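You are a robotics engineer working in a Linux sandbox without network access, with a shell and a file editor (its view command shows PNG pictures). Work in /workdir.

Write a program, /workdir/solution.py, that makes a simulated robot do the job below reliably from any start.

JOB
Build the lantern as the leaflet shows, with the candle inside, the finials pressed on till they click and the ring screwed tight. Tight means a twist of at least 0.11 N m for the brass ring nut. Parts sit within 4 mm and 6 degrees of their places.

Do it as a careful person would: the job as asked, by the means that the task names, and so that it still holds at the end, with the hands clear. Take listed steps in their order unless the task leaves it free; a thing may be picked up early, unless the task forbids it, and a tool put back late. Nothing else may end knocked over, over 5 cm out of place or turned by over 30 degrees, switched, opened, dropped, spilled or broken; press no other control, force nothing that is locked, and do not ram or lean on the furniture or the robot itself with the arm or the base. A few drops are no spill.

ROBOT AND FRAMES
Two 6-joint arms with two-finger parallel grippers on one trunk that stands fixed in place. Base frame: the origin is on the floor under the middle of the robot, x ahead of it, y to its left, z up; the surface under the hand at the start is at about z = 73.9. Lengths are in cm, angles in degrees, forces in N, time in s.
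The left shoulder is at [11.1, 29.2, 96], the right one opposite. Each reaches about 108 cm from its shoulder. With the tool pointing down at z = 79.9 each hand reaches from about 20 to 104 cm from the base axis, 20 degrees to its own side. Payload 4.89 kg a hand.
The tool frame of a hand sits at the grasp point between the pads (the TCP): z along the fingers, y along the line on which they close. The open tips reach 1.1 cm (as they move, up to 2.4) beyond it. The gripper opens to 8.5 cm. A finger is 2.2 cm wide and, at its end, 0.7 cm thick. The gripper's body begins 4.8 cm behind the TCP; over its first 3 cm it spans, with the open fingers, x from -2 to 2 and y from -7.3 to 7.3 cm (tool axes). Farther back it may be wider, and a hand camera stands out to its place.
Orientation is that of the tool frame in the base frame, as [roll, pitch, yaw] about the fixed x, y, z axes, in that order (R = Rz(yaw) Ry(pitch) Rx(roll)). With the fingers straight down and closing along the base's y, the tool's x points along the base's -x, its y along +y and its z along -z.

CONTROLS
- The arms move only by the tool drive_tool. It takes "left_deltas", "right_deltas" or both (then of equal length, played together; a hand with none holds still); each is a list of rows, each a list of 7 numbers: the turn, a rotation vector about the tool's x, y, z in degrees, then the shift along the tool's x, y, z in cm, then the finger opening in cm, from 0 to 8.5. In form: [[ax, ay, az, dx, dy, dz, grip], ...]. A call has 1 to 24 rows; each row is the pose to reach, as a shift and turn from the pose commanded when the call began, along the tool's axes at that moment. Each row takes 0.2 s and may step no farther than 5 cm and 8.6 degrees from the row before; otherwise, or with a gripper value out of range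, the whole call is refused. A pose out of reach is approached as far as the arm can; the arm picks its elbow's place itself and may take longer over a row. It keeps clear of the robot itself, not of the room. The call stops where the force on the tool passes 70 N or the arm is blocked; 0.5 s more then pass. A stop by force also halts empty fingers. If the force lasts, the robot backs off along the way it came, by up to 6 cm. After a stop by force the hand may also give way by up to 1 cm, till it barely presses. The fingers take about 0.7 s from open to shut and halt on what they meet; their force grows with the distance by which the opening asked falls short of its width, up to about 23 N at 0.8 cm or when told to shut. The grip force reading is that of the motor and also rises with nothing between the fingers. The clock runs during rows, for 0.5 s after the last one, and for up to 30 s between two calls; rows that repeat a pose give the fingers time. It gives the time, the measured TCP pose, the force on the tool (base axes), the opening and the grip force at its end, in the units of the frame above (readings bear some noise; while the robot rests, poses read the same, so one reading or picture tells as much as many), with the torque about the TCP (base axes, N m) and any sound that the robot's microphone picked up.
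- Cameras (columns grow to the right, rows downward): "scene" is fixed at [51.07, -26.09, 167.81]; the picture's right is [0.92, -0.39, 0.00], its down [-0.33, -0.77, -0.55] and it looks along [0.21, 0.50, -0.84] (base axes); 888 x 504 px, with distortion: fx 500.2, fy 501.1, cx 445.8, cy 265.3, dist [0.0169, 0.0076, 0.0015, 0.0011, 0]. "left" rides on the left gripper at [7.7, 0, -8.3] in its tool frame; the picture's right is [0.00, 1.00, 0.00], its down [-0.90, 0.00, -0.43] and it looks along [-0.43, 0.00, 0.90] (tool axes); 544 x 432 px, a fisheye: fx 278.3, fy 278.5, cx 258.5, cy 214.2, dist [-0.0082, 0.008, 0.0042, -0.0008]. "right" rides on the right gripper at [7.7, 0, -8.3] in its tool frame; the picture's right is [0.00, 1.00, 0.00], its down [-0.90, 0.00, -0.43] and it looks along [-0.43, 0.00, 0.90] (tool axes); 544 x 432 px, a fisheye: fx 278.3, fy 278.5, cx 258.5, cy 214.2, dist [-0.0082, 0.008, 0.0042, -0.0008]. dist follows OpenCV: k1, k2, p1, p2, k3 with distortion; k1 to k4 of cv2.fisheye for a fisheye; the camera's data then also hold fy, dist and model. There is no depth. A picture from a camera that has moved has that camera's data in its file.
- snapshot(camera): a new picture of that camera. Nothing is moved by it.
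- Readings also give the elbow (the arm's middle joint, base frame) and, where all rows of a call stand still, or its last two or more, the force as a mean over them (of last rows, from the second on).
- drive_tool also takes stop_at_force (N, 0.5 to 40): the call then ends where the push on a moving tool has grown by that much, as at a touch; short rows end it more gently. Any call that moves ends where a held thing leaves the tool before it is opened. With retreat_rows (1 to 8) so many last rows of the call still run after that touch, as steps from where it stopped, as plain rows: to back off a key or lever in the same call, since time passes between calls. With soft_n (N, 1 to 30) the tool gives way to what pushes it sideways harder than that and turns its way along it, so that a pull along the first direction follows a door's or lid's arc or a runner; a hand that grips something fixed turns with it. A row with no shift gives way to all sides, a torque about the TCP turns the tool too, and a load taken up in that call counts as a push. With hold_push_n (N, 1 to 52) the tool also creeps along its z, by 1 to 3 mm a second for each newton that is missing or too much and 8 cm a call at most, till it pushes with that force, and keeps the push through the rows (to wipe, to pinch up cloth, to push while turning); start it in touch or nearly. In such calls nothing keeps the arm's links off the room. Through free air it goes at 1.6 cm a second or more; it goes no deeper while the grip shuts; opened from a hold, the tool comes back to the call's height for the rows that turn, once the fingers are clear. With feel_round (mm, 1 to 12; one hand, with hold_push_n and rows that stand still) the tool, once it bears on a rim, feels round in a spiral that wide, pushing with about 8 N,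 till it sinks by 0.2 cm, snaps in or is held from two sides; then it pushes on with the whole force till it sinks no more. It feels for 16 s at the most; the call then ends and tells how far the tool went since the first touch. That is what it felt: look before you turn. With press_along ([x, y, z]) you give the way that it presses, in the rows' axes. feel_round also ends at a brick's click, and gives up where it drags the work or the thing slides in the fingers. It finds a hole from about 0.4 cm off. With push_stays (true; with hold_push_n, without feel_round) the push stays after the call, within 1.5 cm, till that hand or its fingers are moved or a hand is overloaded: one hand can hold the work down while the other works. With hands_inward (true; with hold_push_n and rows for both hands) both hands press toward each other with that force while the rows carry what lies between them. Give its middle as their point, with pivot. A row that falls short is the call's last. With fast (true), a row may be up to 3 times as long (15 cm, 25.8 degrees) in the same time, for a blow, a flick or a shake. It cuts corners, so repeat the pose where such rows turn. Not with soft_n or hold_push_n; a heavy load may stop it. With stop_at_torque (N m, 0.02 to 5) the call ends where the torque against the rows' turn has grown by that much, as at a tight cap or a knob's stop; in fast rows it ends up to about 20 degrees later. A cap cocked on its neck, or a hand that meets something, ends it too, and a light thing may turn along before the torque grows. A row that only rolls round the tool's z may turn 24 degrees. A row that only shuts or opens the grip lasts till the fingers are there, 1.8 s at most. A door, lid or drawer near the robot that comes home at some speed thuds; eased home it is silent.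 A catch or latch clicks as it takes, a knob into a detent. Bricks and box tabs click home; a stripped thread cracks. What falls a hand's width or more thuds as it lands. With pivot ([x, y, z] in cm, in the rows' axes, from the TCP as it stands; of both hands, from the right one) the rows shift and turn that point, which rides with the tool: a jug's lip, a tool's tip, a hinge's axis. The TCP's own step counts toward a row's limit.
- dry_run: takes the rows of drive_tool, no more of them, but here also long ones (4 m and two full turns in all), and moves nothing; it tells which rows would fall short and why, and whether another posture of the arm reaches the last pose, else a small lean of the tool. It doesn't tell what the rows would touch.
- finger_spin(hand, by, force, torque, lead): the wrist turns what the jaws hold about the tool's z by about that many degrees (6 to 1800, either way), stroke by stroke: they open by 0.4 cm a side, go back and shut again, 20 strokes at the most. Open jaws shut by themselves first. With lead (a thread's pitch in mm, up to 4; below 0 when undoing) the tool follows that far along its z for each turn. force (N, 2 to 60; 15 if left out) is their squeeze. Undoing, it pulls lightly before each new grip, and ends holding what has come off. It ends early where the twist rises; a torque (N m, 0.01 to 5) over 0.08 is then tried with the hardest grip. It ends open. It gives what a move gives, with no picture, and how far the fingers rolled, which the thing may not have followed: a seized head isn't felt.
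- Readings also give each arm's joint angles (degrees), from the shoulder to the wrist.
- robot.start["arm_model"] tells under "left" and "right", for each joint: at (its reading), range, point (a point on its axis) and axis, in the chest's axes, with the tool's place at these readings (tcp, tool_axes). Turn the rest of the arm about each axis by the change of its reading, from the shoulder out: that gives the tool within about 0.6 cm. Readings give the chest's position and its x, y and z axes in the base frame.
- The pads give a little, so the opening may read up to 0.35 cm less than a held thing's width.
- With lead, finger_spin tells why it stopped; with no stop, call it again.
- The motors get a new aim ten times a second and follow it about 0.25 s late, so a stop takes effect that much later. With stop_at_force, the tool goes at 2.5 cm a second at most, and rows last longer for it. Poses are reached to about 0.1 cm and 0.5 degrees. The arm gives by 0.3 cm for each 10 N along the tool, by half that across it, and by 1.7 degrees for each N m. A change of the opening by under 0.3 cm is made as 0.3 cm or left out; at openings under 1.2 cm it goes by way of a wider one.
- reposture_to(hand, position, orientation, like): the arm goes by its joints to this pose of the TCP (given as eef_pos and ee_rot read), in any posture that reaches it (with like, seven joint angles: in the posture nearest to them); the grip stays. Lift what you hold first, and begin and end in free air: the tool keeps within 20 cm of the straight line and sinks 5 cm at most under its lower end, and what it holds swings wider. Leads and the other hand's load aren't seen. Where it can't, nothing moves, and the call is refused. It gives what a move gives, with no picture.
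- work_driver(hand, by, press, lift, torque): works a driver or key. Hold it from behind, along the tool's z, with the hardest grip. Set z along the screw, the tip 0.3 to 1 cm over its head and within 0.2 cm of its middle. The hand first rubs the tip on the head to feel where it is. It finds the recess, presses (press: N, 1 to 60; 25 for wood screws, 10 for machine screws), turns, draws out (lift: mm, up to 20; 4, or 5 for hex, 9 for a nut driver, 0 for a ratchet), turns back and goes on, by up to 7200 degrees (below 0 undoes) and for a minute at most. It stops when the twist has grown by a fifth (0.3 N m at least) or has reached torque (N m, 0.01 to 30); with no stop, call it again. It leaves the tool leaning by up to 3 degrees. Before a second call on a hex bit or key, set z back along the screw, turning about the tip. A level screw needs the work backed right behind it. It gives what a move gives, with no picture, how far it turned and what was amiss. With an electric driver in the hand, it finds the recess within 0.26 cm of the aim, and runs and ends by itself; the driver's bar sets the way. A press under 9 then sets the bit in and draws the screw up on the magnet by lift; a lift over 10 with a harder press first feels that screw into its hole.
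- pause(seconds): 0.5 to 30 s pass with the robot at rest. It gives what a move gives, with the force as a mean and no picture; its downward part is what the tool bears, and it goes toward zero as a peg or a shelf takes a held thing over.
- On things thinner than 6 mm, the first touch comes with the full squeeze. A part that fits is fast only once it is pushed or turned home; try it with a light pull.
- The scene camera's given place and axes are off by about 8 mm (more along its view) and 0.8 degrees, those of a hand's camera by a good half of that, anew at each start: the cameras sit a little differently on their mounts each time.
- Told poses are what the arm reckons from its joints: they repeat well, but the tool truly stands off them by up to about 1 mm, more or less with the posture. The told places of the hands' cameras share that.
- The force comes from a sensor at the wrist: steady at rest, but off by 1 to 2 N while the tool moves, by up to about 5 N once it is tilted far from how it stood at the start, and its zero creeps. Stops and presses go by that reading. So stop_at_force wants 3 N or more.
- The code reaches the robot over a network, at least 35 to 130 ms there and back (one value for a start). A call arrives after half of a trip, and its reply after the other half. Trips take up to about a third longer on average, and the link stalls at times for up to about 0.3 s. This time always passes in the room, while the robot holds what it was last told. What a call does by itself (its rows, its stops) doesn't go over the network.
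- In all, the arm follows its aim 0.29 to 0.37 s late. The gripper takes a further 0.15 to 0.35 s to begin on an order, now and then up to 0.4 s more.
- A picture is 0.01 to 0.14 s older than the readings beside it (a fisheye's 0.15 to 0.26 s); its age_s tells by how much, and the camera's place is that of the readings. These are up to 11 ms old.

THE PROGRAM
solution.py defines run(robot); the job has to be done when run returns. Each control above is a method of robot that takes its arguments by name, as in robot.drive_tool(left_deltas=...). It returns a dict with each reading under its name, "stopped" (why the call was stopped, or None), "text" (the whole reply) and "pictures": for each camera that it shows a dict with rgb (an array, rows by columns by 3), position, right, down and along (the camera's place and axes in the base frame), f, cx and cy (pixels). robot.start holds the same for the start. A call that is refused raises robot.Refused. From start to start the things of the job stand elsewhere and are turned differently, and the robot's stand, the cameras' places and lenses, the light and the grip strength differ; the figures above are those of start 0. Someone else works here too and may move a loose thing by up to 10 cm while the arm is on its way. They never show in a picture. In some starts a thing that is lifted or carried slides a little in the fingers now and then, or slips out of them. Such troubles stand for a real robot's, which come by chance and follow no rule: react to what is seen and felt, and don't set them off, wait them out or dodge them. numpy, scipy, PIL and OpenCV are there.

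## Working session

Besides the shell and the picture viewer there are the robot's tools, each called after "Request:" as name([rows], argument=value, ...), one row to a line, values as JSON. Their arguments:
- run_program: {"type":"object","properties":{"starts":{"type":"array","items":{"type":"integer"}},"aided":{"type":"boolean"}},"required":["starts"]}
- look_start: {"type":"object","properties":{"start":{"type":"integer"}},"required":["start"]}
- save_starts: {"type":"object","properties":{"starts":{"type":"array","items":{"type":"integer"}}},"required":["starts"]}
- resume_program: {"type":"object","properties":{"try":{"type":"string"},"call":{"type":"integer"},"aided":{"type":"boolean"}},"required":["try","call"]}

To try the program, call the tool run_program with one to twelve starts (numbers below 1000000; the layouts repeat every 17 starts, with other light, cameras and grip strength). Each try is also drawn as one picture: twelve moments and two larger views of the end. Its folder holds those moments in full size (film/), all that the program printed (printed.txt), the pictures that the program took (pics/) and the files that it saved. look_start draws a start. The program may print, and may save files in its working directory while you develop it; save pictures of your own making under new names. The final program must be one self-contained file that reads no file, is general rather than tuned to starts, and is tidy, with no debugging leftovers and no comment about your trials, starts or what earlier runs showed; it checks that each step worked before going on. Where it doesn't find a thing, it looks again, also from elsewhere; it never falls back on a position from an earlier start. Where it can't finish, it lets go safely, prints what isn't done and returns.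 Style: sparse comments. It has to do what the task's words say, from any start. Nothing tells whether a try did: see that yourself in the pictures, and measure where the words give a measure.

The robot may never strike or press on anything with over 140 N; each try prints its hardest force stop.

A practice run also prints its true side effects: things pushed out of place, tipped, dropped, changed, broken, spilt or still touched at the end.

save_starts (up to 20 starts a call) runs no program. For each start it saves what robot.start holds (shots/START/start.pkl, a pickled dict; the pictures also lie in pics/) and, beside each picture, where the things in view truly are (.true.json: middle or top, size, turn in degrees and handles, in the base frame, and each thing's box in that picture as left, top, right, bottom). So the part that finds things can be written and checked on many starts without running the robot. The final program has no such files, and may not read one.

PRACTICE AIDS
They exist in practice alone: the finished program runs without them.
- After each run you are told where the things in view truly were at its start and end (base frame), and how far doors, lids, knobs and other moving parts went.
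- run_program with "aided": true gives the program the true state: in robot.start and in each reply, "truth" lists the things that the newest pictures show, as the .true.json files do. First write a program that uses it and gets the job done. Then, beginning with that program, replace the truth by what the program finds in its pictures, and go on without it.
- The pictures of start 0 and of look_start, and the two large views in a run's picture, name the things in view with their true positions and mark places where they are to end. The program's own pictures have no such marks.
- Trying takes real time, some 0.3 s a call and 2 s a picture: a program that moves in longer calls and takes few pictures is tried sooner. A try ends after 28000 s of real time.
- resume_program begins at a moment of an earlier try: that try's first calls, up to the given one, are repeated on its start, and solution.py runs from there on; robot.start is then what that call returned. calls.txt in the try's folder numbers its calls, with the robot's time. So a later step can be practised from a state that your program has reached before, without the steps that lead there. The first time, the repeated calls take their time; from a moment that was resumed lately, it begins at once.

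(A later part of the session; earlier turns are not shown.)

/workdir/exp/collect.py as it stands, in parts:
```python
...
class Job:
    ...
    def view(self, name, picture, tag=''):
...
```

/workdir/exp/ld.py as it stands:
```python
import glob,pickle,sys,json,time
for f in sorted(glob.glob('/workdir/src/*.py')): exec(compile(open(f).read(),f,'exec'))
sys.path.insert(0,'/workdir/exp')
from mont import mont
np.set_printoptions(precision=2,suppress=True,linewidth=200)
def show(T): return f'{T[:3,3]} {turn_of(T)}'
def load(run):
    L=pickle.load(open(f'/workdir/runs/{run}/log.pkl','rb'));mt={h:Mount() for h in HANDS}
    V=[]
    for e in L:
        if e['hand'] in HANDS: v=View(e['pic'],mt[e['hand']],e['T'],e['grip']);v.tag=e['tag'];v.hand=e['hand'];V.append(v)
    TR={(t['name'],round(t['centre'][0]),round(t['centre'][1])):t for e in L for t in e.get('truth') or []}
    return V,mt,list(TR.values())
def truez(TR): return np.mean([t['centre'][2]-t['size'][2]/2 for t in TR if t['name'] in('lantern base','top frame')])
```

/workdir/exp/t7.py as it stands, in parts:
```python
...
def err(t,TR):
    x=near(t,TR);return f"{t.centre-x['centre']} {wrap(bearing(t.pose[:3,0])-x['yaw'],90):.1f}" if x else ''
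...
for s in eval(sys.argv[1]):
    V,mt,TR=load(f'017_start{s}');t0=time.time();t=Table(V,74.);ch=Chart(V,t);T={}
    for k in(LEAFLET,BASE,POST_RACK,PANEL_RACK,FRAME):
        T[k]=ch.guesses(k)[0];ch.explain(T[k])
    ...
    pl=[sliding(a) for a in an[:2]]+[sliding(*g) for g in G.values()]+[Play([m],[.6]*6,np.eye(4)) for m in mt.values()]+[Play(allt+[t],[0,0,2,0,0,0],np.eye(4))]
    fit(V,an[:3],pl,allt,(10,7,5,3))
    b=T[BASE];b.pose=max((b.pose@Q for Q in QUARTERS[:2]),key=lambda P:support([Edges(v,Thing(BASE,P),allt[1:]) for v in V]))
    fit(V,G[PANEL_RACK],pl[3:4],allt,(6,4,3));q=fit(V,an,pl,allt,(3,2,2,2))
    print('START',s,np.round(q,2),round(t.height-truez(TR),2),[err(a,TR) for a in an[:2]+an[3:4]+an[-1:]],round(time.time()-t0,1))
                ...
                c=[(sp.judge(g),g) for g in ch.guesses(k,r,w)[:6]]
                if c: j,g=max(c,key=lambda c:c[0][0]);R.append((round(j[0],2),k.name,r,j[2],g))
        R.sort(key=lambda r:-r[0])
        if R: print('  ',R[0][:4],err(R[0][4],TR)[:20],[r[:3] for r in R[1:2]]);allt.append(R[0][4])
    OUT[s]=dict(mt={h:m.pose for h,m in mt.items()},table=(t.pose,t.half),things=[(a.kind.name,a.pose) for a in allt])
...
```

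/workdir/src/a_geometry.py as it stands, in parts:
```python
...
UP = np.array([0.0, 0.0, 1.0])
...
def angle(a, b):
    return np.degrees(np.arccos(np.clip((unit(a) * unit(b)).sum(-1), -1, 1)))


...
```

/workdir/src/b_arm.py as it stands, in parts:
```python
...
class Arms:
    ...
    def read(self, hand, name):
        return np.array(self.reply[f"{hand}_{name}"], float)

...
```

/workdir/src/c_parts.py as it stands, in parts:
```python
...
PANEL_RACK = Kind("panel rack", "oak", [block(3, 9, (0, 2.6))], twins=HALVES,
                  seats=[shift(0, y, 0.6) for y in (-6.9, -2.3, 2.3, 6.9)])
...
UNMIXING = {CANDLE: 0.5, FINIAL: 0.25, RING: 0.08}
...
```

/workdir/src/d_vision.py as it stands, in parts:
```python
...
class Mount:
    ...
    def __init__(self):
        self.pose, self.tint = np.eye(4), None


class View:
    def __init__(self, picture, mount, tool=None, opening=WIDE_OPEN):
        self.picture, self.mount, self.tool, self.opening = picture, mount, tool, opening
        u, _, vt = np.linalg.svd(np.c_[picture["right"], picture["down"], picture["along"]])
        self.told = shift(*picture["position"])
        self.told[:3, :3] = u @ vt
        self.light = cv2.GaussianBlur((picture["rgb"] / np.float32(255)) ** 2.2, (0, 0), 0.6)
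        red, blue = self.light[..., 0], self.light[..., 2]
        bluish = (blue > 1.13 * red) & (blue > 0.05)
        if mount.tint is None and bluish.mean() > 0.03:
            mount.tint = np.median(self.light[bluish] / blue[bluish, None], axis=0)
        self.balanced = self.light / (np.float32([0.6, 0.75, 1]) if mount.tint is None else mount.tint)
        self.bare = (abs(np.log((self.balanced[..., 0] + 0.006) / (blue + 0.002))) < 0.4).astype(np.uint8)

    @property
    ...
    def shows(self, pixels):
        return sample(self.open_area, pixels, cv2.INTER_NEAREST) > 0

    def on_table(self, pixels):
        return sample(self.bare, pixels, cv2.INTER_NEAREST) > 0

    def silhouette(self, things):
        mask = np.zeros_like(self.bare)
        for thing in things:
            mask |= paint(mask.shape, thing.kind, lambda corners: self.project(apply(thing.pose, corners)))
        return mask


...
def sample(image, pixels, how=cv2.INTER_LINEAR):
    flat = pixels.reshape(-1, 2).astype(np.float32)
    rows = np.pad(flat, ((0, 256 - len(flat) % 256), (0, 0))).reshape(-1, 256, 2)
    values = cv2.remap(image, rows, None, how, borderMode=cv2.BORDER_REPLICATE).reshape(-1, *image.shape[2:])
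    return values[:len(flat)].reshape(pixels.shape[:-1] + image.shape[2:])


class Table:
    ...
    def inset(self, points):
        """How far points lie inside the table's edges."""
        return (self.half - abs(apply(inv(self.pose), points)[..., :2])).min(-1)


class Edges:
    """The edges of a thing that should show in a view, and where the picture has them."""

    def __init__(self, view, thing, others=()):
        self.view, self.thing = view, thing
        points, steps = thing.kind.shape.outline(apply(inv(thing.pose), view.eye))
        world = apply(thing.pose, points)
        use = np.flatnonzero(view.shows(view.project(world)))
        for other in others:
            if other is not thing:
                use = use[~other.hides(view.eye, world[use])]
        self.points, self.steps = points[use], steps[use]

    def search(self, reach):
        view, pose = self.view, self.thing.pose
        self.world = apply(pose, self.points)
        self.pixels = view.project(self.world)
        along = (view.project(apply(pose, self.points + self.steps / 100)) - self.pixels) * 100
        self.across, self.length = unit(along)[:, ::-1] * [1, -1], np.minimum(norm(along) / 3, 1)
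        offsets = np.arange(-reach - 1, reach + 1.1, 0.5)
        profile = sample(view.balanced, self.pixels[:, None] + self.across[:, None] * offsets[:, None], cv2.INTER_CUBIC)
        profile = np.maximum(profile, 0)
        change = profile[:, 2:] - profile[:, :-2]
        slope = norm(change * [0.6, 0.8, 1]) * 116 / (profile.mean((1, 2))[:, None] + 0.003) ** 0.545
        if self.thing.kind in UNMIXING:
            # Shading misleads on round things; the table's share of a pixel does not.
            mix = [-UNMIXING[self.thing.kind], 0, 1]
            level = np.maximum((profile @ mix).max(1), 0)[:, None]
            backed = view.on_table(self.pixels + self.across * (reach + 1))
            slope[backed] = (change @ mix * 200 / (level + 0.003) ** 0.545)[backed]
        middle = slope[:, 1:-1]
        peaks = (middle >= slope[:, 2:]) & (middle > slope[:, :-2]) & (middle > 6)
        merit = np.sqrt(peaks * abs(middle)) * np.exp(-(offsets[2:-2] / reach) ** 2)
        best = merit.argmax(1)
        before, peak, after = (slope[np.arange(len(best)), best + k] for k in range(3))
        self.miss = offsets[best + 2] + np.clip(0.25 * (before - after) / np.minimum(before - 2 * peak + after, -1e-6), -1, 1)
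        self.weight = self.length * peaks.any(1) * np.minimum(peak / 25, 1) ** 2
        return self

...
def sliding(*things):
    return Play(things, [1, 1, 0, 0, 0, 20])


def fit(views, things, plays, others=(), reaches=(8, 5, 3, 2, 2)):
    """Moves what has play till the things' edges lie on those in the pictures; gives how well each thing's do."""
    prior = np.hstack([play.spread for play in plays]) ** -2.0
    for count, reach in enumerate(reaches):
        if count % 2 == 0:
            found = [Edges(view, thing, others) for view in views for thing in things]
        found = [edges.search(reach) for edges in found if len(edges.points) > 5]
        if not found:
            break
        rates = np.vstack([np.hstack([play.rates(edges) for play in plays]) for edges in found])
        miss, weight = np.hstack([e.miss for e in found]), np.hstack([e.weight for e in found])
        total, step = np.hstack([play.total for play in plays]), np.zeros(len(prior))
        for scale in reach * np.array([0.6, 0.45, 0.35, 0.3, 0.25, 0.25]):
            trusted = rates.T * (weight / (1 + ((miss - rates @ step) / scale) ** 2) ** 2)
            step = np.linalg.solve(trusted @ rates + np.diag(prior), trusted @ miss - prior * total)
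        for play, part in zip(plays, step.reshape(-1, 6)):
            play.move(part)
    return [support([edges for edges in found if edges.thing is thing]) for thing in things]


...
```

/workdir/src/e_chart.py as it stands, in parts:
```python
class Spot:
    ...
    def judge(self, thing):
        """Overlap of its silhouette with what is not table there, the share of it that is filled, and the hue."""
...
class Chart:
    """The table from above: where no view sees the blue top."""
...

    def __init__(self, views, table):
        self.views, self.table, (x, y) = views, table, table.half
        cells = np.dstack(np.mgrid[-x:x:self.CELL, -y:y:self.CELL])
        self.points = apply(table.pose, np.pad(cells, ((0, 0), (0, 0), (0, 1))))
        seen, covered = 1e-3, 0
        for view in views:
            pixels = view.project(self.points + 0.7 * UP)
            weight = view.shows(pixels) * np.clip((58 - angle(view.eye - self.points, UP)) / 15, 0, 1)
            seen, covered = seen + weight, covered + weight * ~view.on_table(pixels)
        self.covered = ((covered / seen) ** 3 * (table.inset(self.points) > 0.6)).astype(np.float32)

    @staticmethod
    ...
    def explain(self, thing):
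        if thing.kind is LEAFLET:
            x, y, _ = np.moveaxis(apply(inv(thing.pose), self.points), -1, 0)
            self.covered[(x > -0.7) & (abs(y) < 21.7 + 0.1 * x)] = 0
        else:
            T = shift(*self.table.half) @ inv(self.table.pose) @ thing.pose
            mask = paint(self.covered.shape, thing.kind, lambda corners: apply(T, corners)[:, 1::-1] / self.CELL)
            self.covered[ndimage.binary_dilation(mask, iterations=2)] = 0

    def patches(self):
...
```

View /workdir/v/a.png

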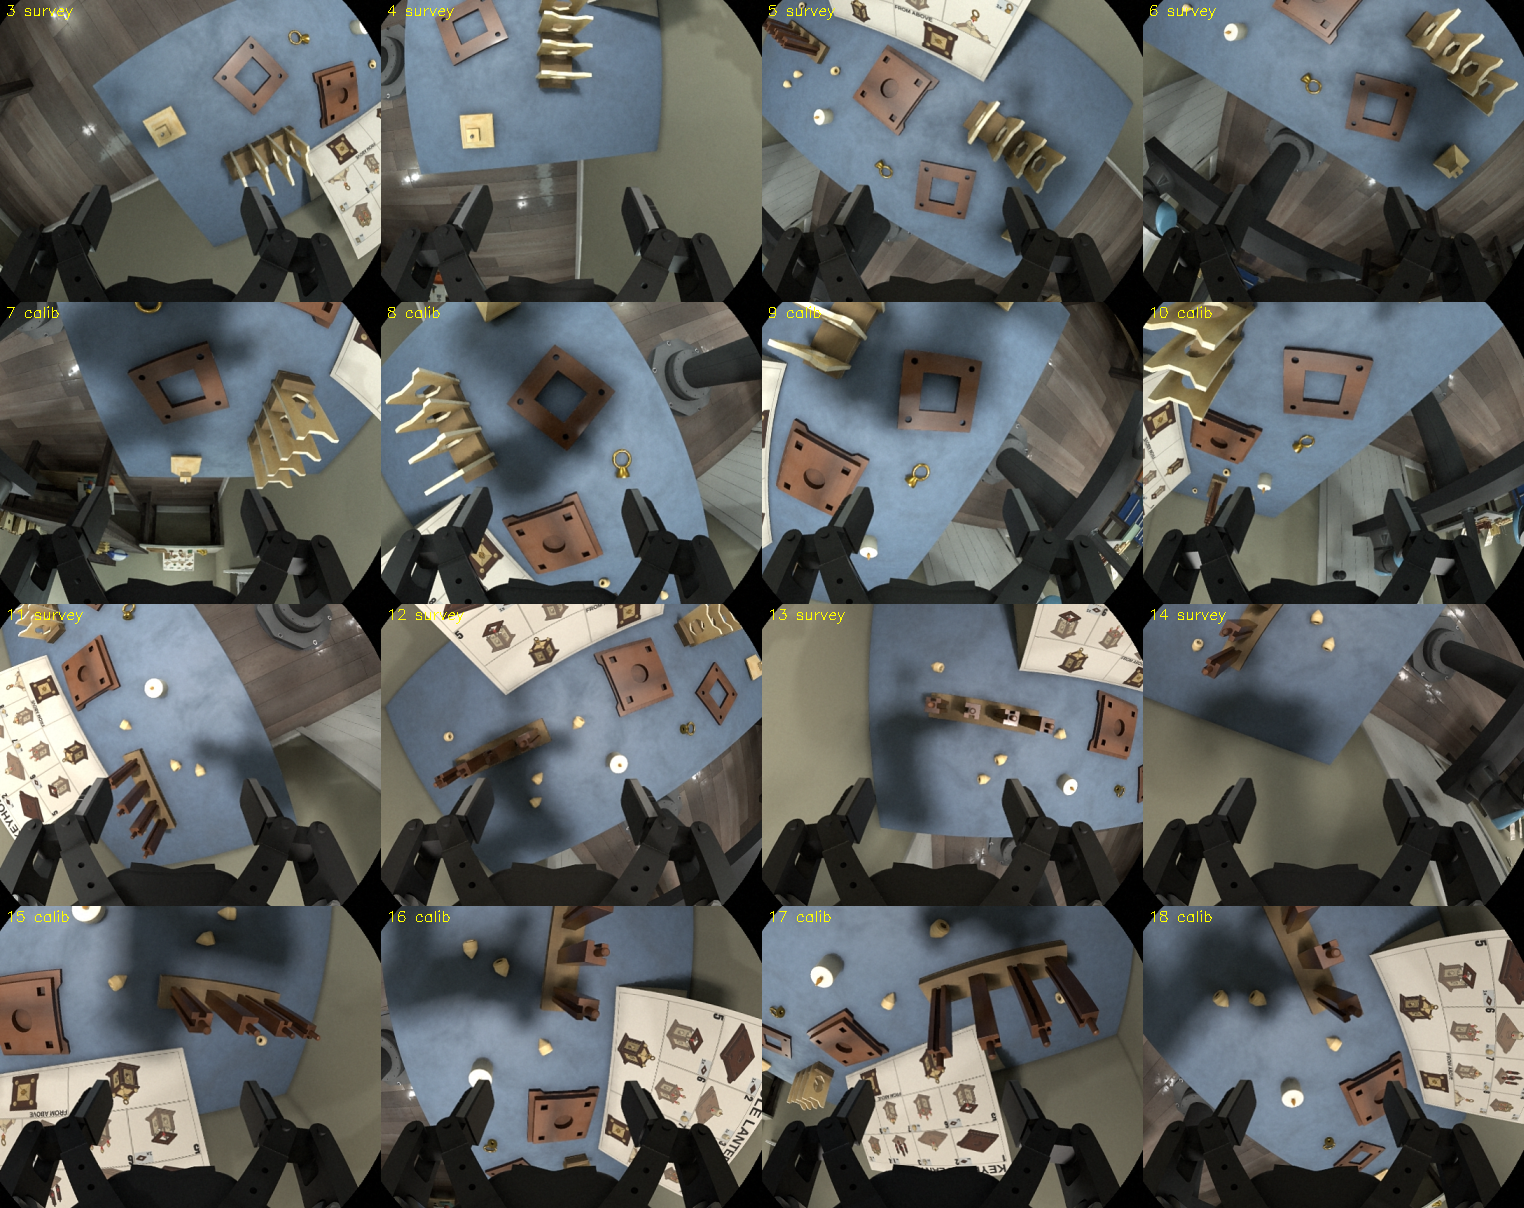

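```bash
cd /workdir && python3 - <<'E'
s=open('src/d_vision.py').read()
s=s.replace('''        self.bare = (abs(np.log((self.balanced[..., 0] + 0.006) / (blue + 0.002))) < 0.4).astype(np.uint8)
''','''        bare = abs(np.log((self.balanced[..., 0] + 0.006) / (blue + 0.002))) < 0.4
        self.bare = ndimage.binary_dilation(ndimage.binary_opening(bare)).astype(np.uint8)
''')
s=s.replace("self.light = ","light = ").replace("self.light","light")
s=s.replace('''    def __init__(self, view, thing, others=()):
        self.view, self.thing = view, thing
''','''    def __init__(self, view, thing, others=(), silhouette=None):
        self.view, self.thing, self.silhouette = view, thing, silhouette
''')
s=s.replace('''        profile = sample(view.balanced, self.pixels[:, None] + self.across[:, None] * offsets[:, None], cv2.INTER_CUBIC)
        profile = np.maximum(profile, 0)
''','''        probes = self.pixels[:, None] + self.across[:, None] * offsets[:, None]
        profile = np.maximum(sample(view.balanced, probes, cv2.INTER_CUBIC), 0)
''')
s=s.replace('''        if self.thing.kind in UNMIXING:
''','''        if self.silhouette is not None:
            outer = sample(self.silhouette, self.pixels + 3 * self.across, cv2.INTER_NEAREST) == 0
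            bare = ndimage.gaussian_filter1d(view.on_table(probes) * 100.0, 2)
            slope = (bare[:, 2:] - bare[:, :-2]) * outer[:, None]
        elif self.thing.kind in UNMIXING:
''')
s=s.replace('''def fit(views, things, plays, others=(), reaches=(8, 5, 3, 2, 2)):
    """Moves what has play till the things' edges lie on those in the pictures; gives how well each thing's do."""
''','''def fit(views, things, plays, others=(), reaches=(5, 3, 2, 2), rough=False):
    """Moves what has play till the things' edges lie on those in the pictures; gives how well each thing's do.

    A rough fit goes by the outlines against the table alone."""
''')
s=s.replace('''            found = [Edges(view, thing, others) for view in views for thing in things]
''','''            masks = [view.silhouette({*things, *others}) if rough else None for view in views]
            found = [Edges(view, thing, others, mask) for view, mask in zip(views, masks) for thing in things]
''')
open('src/d_vision.py','w').write(s)
s=open('src/e_chart.py').read()
s=s.replace('''    def __init__(self, views, table):
        self.views, self.table, (x, y) = views, table, table.half''','''    def __init__(self, views, table, known=()):
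        self.table, (x, y) = table, table.half''')
s=s.replace('''        seen, covered = 1e-3, 0
''','''        seen = covered = 0
''')
s=s.replace('''            weight = view.shows(pixels) * np.clip((58 - angle(view.eye - self.points, UP)) / 15, 0, 1)
''','''            free = view.open_area & ~cv2.dilate(view.silhouette(known), np.ones((7, 7), np.uint8))
            weight = sample(free, pixels, cv2.INTER_NEAREST) * np.clip((60 - angle(view.eye - self.points, UP)) / 15, 0, 1)
''')
s=s.replace('''        self.covered = ((covered / seen) ** 3 * (table.inset(self.points) > 0.6)).astype(np.float32)
''','''        self.covered = ((covered / (seen + 0.02)) ** 3 * (table.inset(self.points) > 0.6)).astype(np.float32)
        self.unseen = seen < 0.5
        for thing in known:
            self.explain(thing)
''')
s=s.replace('''            self.covered[(x > -0.7) & (abs(y) < 21.7 + 0.1 * x)] = 0
''','''            under = (x > -0.7) & (abs(y) < 21.7 + 0.05 * x)
''').replace('''            self.covered[ndimage.binary_dilation(mask, iterations=2)] = 0
''','''            under = ndimage.binary_dilation(mask, iterations=2)
        self.covered[under] = self.unseen[under] = 0
''')
open('src/e_chart.py','w').write(s)
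s=open('exp/t7.py').read()
s=s.replace("fit(V,an[:3],pl,allt,(10,7,5,3))","fit(V,an,pl,allt,(16,14,12,10,8,6,4,4),True);fit(V,allt[-1:],[sliding(allt[-1])],allt,(12,8,6,4),True)")
s=s.replace("fit(V,G[PANEL_RACK],pl[3:4],allt,(6,4,3));","")
s=s.replace("ch=Chart(V,t)\n    for a in allt: ch.explain(a)","ch=Chart(V,t,allt)")
s=s.replace("j,g=max(c,key=lambda c:c[0][0]);","j,g=max(c,key=lambda c:c[0][0]);fit(sp.views,[g],[sliding(g)],allt,(5,3),True);j=sp.judge(g);")
s=s.replace("print('  ',R[0][:4],err(R[0][4],TR)[:20],[r[:3] for r in R[1:2]])","print(*R[0][:4],err(R[0][4],TR)[:12],*[r[0] for r in R[1:2]],end=' | ')")
open('exp/t7.py','w').write(s)
E
python3 exp/t7.py "(17,18,20,21,22,23,24,26,27,28,29)"
```

```text
START 17 [0.9  0.96 0.96 0.77 0.84 0.77 0.71 0.91 0.91 0.92 0.89 0.89] -0.02 ['[-0.02  0.03 -0.02] -0.3', '[ 0.06 -0.04 -0.02] 0.1', '[ 0.03  0.01 -0.02] -0.0', '[-0.03  0.02 -0.02] -0.5'] 7.4
0.96 roof 0 [0.55 0.98] [ 0.04  0.05 0.8 | 0.94 candle 0 [0.37 0.54] [ 0.03  0.04 0.79 | 0.74 ring nut 1 [0.61 1.24]  0.62 | 0.87 finial 1 [0.54 0.91] [ 0.08 -0.03 0.75 | 0.89 finial 1 [0.58 0.99] [ 0.06 -0.15 0.78 | 0.8 finial 1 [0.59 1.  ] [ 0.02 -0.26 0.68 | 0.85 finial 1 [0.55 0.89] [-0.11  0.11 0.73 | 10.8
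START 18 [0.94 0.94 0.97 0.71 0.83 0.87 0.82 0.9  0.92 0.9  0.9  0.88] -0.07 ['[-0.15  0.03 -0.07] -0.5', '[-0.12 -0.01 -0.07] -0.4', '[-0.08 -0.05 -0.07] -0.1', '[-0.11 -0.01 -0.07] 0.1'] 4.2
0.96 roof 0 [0.56 1.  ] [-0.1   0.02 0.78 | 0.96 candle 0 [0.38 0.59] [-0.09 -0.03 0.88 | 0.82 ring nut 1 [0.64 1.35]  0.62 | 0.83 finial 1 [0.56 0.95] [ 0.04 -0.   0.74 | 0.83 finial 1 [0.54 0.96] [-0.02 -0.17 0.73 | 0.83 finial 1 [0.55 0.97] [0.03 0.02 0 0.69 | 0.89 finial 1 [0.56 0.94] [-0.13 -0.1  0.75 | 7.1
START 20 [0.96 0.97 0.96 0.67 0.68 0.54 0.82 0.93 0.93 0.94 0.94 0.93] 0.11 ['[0.15 0.02 0.11] 0.3', '[ 0.05 -0.05  0.11] 0.0', '[0.1  0.02 0.11] 0.1', '[ 0.04 -0.01  0.11] 0.3'] 7.3
0.92 roof 0 [0.57 0.97] [0.02 0.01 0 0.74 | 0.89 candle 0 [0.28 0.38] [ 0.07 -0.   0.8 | 0.83 ring nut 1 [0.63 1.38]  0.62 | 0.73 finial 1 [0.63 1.15] [ 0.15 -0.03 0.68 | 0.92 finial 1 [0.56 0.88] [ 0.13 -0.07 0.85 | 0.93 finial 1 [0.57 0.97] [ 0.11 -0.04 0.79 | 0.89 finial 1 [0.58 1.02] [ 0.2  -0.04 0.73 | 10.6
START 21 [0.9  0.96 0.92 0.61 0.54 0.46 0.82 0.9  0.93 0.9  0.88 0.88] -0.03 ['[ 0.11  0.02 -0.03] -0.5', '[ 0.04  0.01 -0.03] -0.1', '[ 0.18  0.03 -0.03] -0.1', '[ 0.05 -0.06 -0.03] 0.3'] 7.5
0.95 roof 0 [0.54 0.98] [-0.    0.02 0.79 | 0.91 candle 0 [0.39 0.55] [ 0.11  0.01 0.8 | 0.79 ring nut 1 [0.68 1.23]  0.57 | 0.85 finial 1 [0.52 0.89] [ 0.03 -0.   0.72 | 0.83 finial 1 [0.58 1.02] [0.25 0.07 0 0.69 | 0.81 finial 1 [0.54 0.89] [-0.13 -0.11 0.71 | 0.8 finial 1 [0.59 1.  ] [ 0.16 -0.13 0.72 | 10.8
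START 22 [0.93 0.96 0.96 0.61 0.53 0.53 0.83 0.88 0.88 0.86 0.87 0.9 ] 0.02 ['[ 0.09 -0.06  0.02] -0.1', '[ 0.03 -0.01  0.02] 0.5', '[-0.02  0.04  0.02] 0.4', '[ 0.04 -0.04  0.02] -0.4'] 7.4
0.93 roof 0 [0.51 0.95] [ 0.2  -0.25 0.74 | 0.94 candle 0 [0.39 0.4 ] [ 0.03 -0.06 0.8 | 0.5 candle 0 [0.03 0.26] [29.5  43.01 0.45 | 0.83 ring nut 1 [0.66 1.37]  0.65 | 0.89 finial 1 [0.54 0.95] [-0.04 -0.08 0.76 | 0.9 finial 1 [0.52 0.94] [ 0.1  -0.11 0.79 | 0.9 finial 1 [0.52 0.93] [ 0.02 -0.01 0.78 | 0.89 finial 1 [0.55 0.91] [-0.08 -0.04 0.79 | 10.9
START 23 [0.91 0.97 0.97 0.7  0.85 0.81 0.81 0.92 0.9  0.92 0.92 0.92] 0.12 ['[0.01 0.05 0.12] 0.3', '[ 0.09 -0.02  0.12] 0.0', '[ 0.02 -0.03  0.12] 0.3', '[0.02 0.08 0.12] -0.5'] 8.0
0.92 roof 0 [0.54 0.97] [0.05 0.09 0 0.72 | 0.9 candle 0 [0.34 0.58] [ 0.05 -0.04 0.79 | 0.8 ring nut 1 [0.6  1.34]  0.63 | 0.9 finial 1 [0.54 0.93] [ 0.06 -0.01 0.78 | 0.91 finial 1 [0.51 0.87] [0.22 0.02 0 0.85 | 0.92 finial 1 [0.53 0.96] [-0.01  0.06 0.78 | 0.84 finial 1 [0.6  1.01] [0.15 0.01 0 0.73 | 0.36 finial 1 [0.33 0.56] [51.21 -3.02 0.33 | 11.7
START 24 [0.95 0.97 0.96 0.78 0.77 0.77 0.77 0.94 0.9  0.91 0.92 0.93] 0.01 ['[-0.01 -0.06  0.01] -0.0', '[0.02 0.01 0.01] 0.4', '[ 0.06 -0.07  0.01] -0.3', '[-0.05 -0.04  0.01] 0.3'] 7.6
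0.95 roof 0 [0.57 0.97] [ 0.01  0.07 0.8 | 0.89 candle 0 [0.32 0.48] [ 0.01  0.05 0.77 | 0.75 ring nut 1 [0.68 1.45]  0.57 | 0.75 finial 1 [0.65 1.09] [ 0.09 -0.19 0.66 | 0.82 finial 1 [0.58 0.94] [0.   0.03 0 0.71 | 0.88 finial 1 [0.55 0.9 ] [ 0.08 -0.14 0.75 | 0.88 finial 1 [0.55 0.96] [-0.13 -0.12 0.87 | 11.1
START 26 [0.95 0.98 0.96 0.66 0.75 0.6  0.83 0.91 0.92 0.92 0.93 0.92] 0.01 ['[-0.03 -0.03  0.01] 0.3', '[-0.04 -0.08  0.01] 0.4', '[ 0.02 -0.07  0.01] -0.2', '[-0.06 -0.03  0.01] 0.1'] 7.8
0.95 roof 0 [0.54 0.94] [-0.02  0.01 0.8 | 0.94 candle 0 [0.4  0.41] [-0.02 -0.03 0.82 | 0.8 ring nut 1 [0.63 1.27]  0.62 | 0.92 finial 1 [0.55 0.91] [-0.04 -0.01 0.77 | 0.9 finial 1 [0.57 0.92] [-0.03 -0.02 0.78 | 0.92 finial 1 [0.56 0.97] [ 0.08 -0.1  0.8 | 0.92 finial 1 [0.56 0.96] [-0.   -0.12 0.76 | 11.2
START 27 [0.95 0.97 0.95 0.8  0.87 0.73 0.79 0.91 0.95 0.94 0.92 0.92] 0.08 ['[0.04 0.07 0.08] -0.3', '[0.08 0.09 0.08] -0.4', '[-0.02  0.    0.08] 0.5', '[0.04 0.09 0.08] 0.1'] 7.2
0.95 roof 0 [0.56 1.  ] [0.01 0.1  0 0.76 | 0.89 candle 0 [0.29 0.51] [0.03 0.11 0 0.78 | 0.81 ring nut 1 [0.59 1.3 ]  0.62 | 0.5 ring nut 0 [-0.    0.28]  0.44 | 0.92 finial 1 [0.53 0.95] [-0.08  0.03 0.81 | 0.91 finial 1 [0.53 0.94] [0.05 0.03 0 0.78 | 0.91 finial 1 [0.52 0.91] [-0.01 -0.09 0.83 | 0.9 finial 1 [0.57 1.05] [-0.04 -0.03 0.82 | 10.8
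START 28 [0.94 0.98 0.98 0.75 0.86 0.78 0.79 0.94 0.93 0.89 0.92 0.91] -0.03 ['[-0.04  0.03 -0.03] -0.1', '[-0.    0.07 -0.03] -0.5', '[ 0.03  0.07 -0.03] -0.3', '[ 0.01  0.01 -0.03] 0.1'] 7.4
0.96 roof 0 [0.55 0.99] [-0.07  0.02 0.77 | 0.9 candle 0 [0.28 0.41] [ 0.    0.09 0.78 | 0.77 ring nut 1 [0.66 1.39]  0.58 | 0.83 finial 1 [0.59 1.04] [0.09 0.13 0 0.72 | 0.89 finial 1 [0.55 1.02] [-0.02  0.01 0.75 | 0.92 finial 1 [0.55 0.94] [ 0.05 -0.08 0.75 | 0.9 finial 1 [0.51 0.91] [ 0.08 -0.   0.74 | 10.6
START 29 [0.9  0.95 0.98 0.58 0.67 0.52 0.83 0.84 0.91 0.92 0.92 0.91] 0.02 ['[-0.07 -0.05  0.02] -0.4', '[-0.15 -0.01  0.02] 0.1', '[-0.07  0.08  0.02] -0.4', '[-0.14  0.02  0.02] 0.2'] 7.5
0.95 roof 0 [0.53 0.94] [-0.08  0.02 0.72 | 0.92 candle 0 [0.35 0.51] [-0.06  0.01 0.79 | 0.78 ring nut 1 [0.68 1.43]  0.62 | 0.81 finial 1 [0.6  1.04] [ 0.08 -0.09 0.69 | 0.85 finial 1 [0.56 0.97] [-0.01 -0.11 0.72 | 0.86 finial 1 [0.59 1.03] [-0.2  -0.13 0.76 | 0.84 finial 1 [0.56 0.96] [-0.27  0.13 0.69 | 11.1
```

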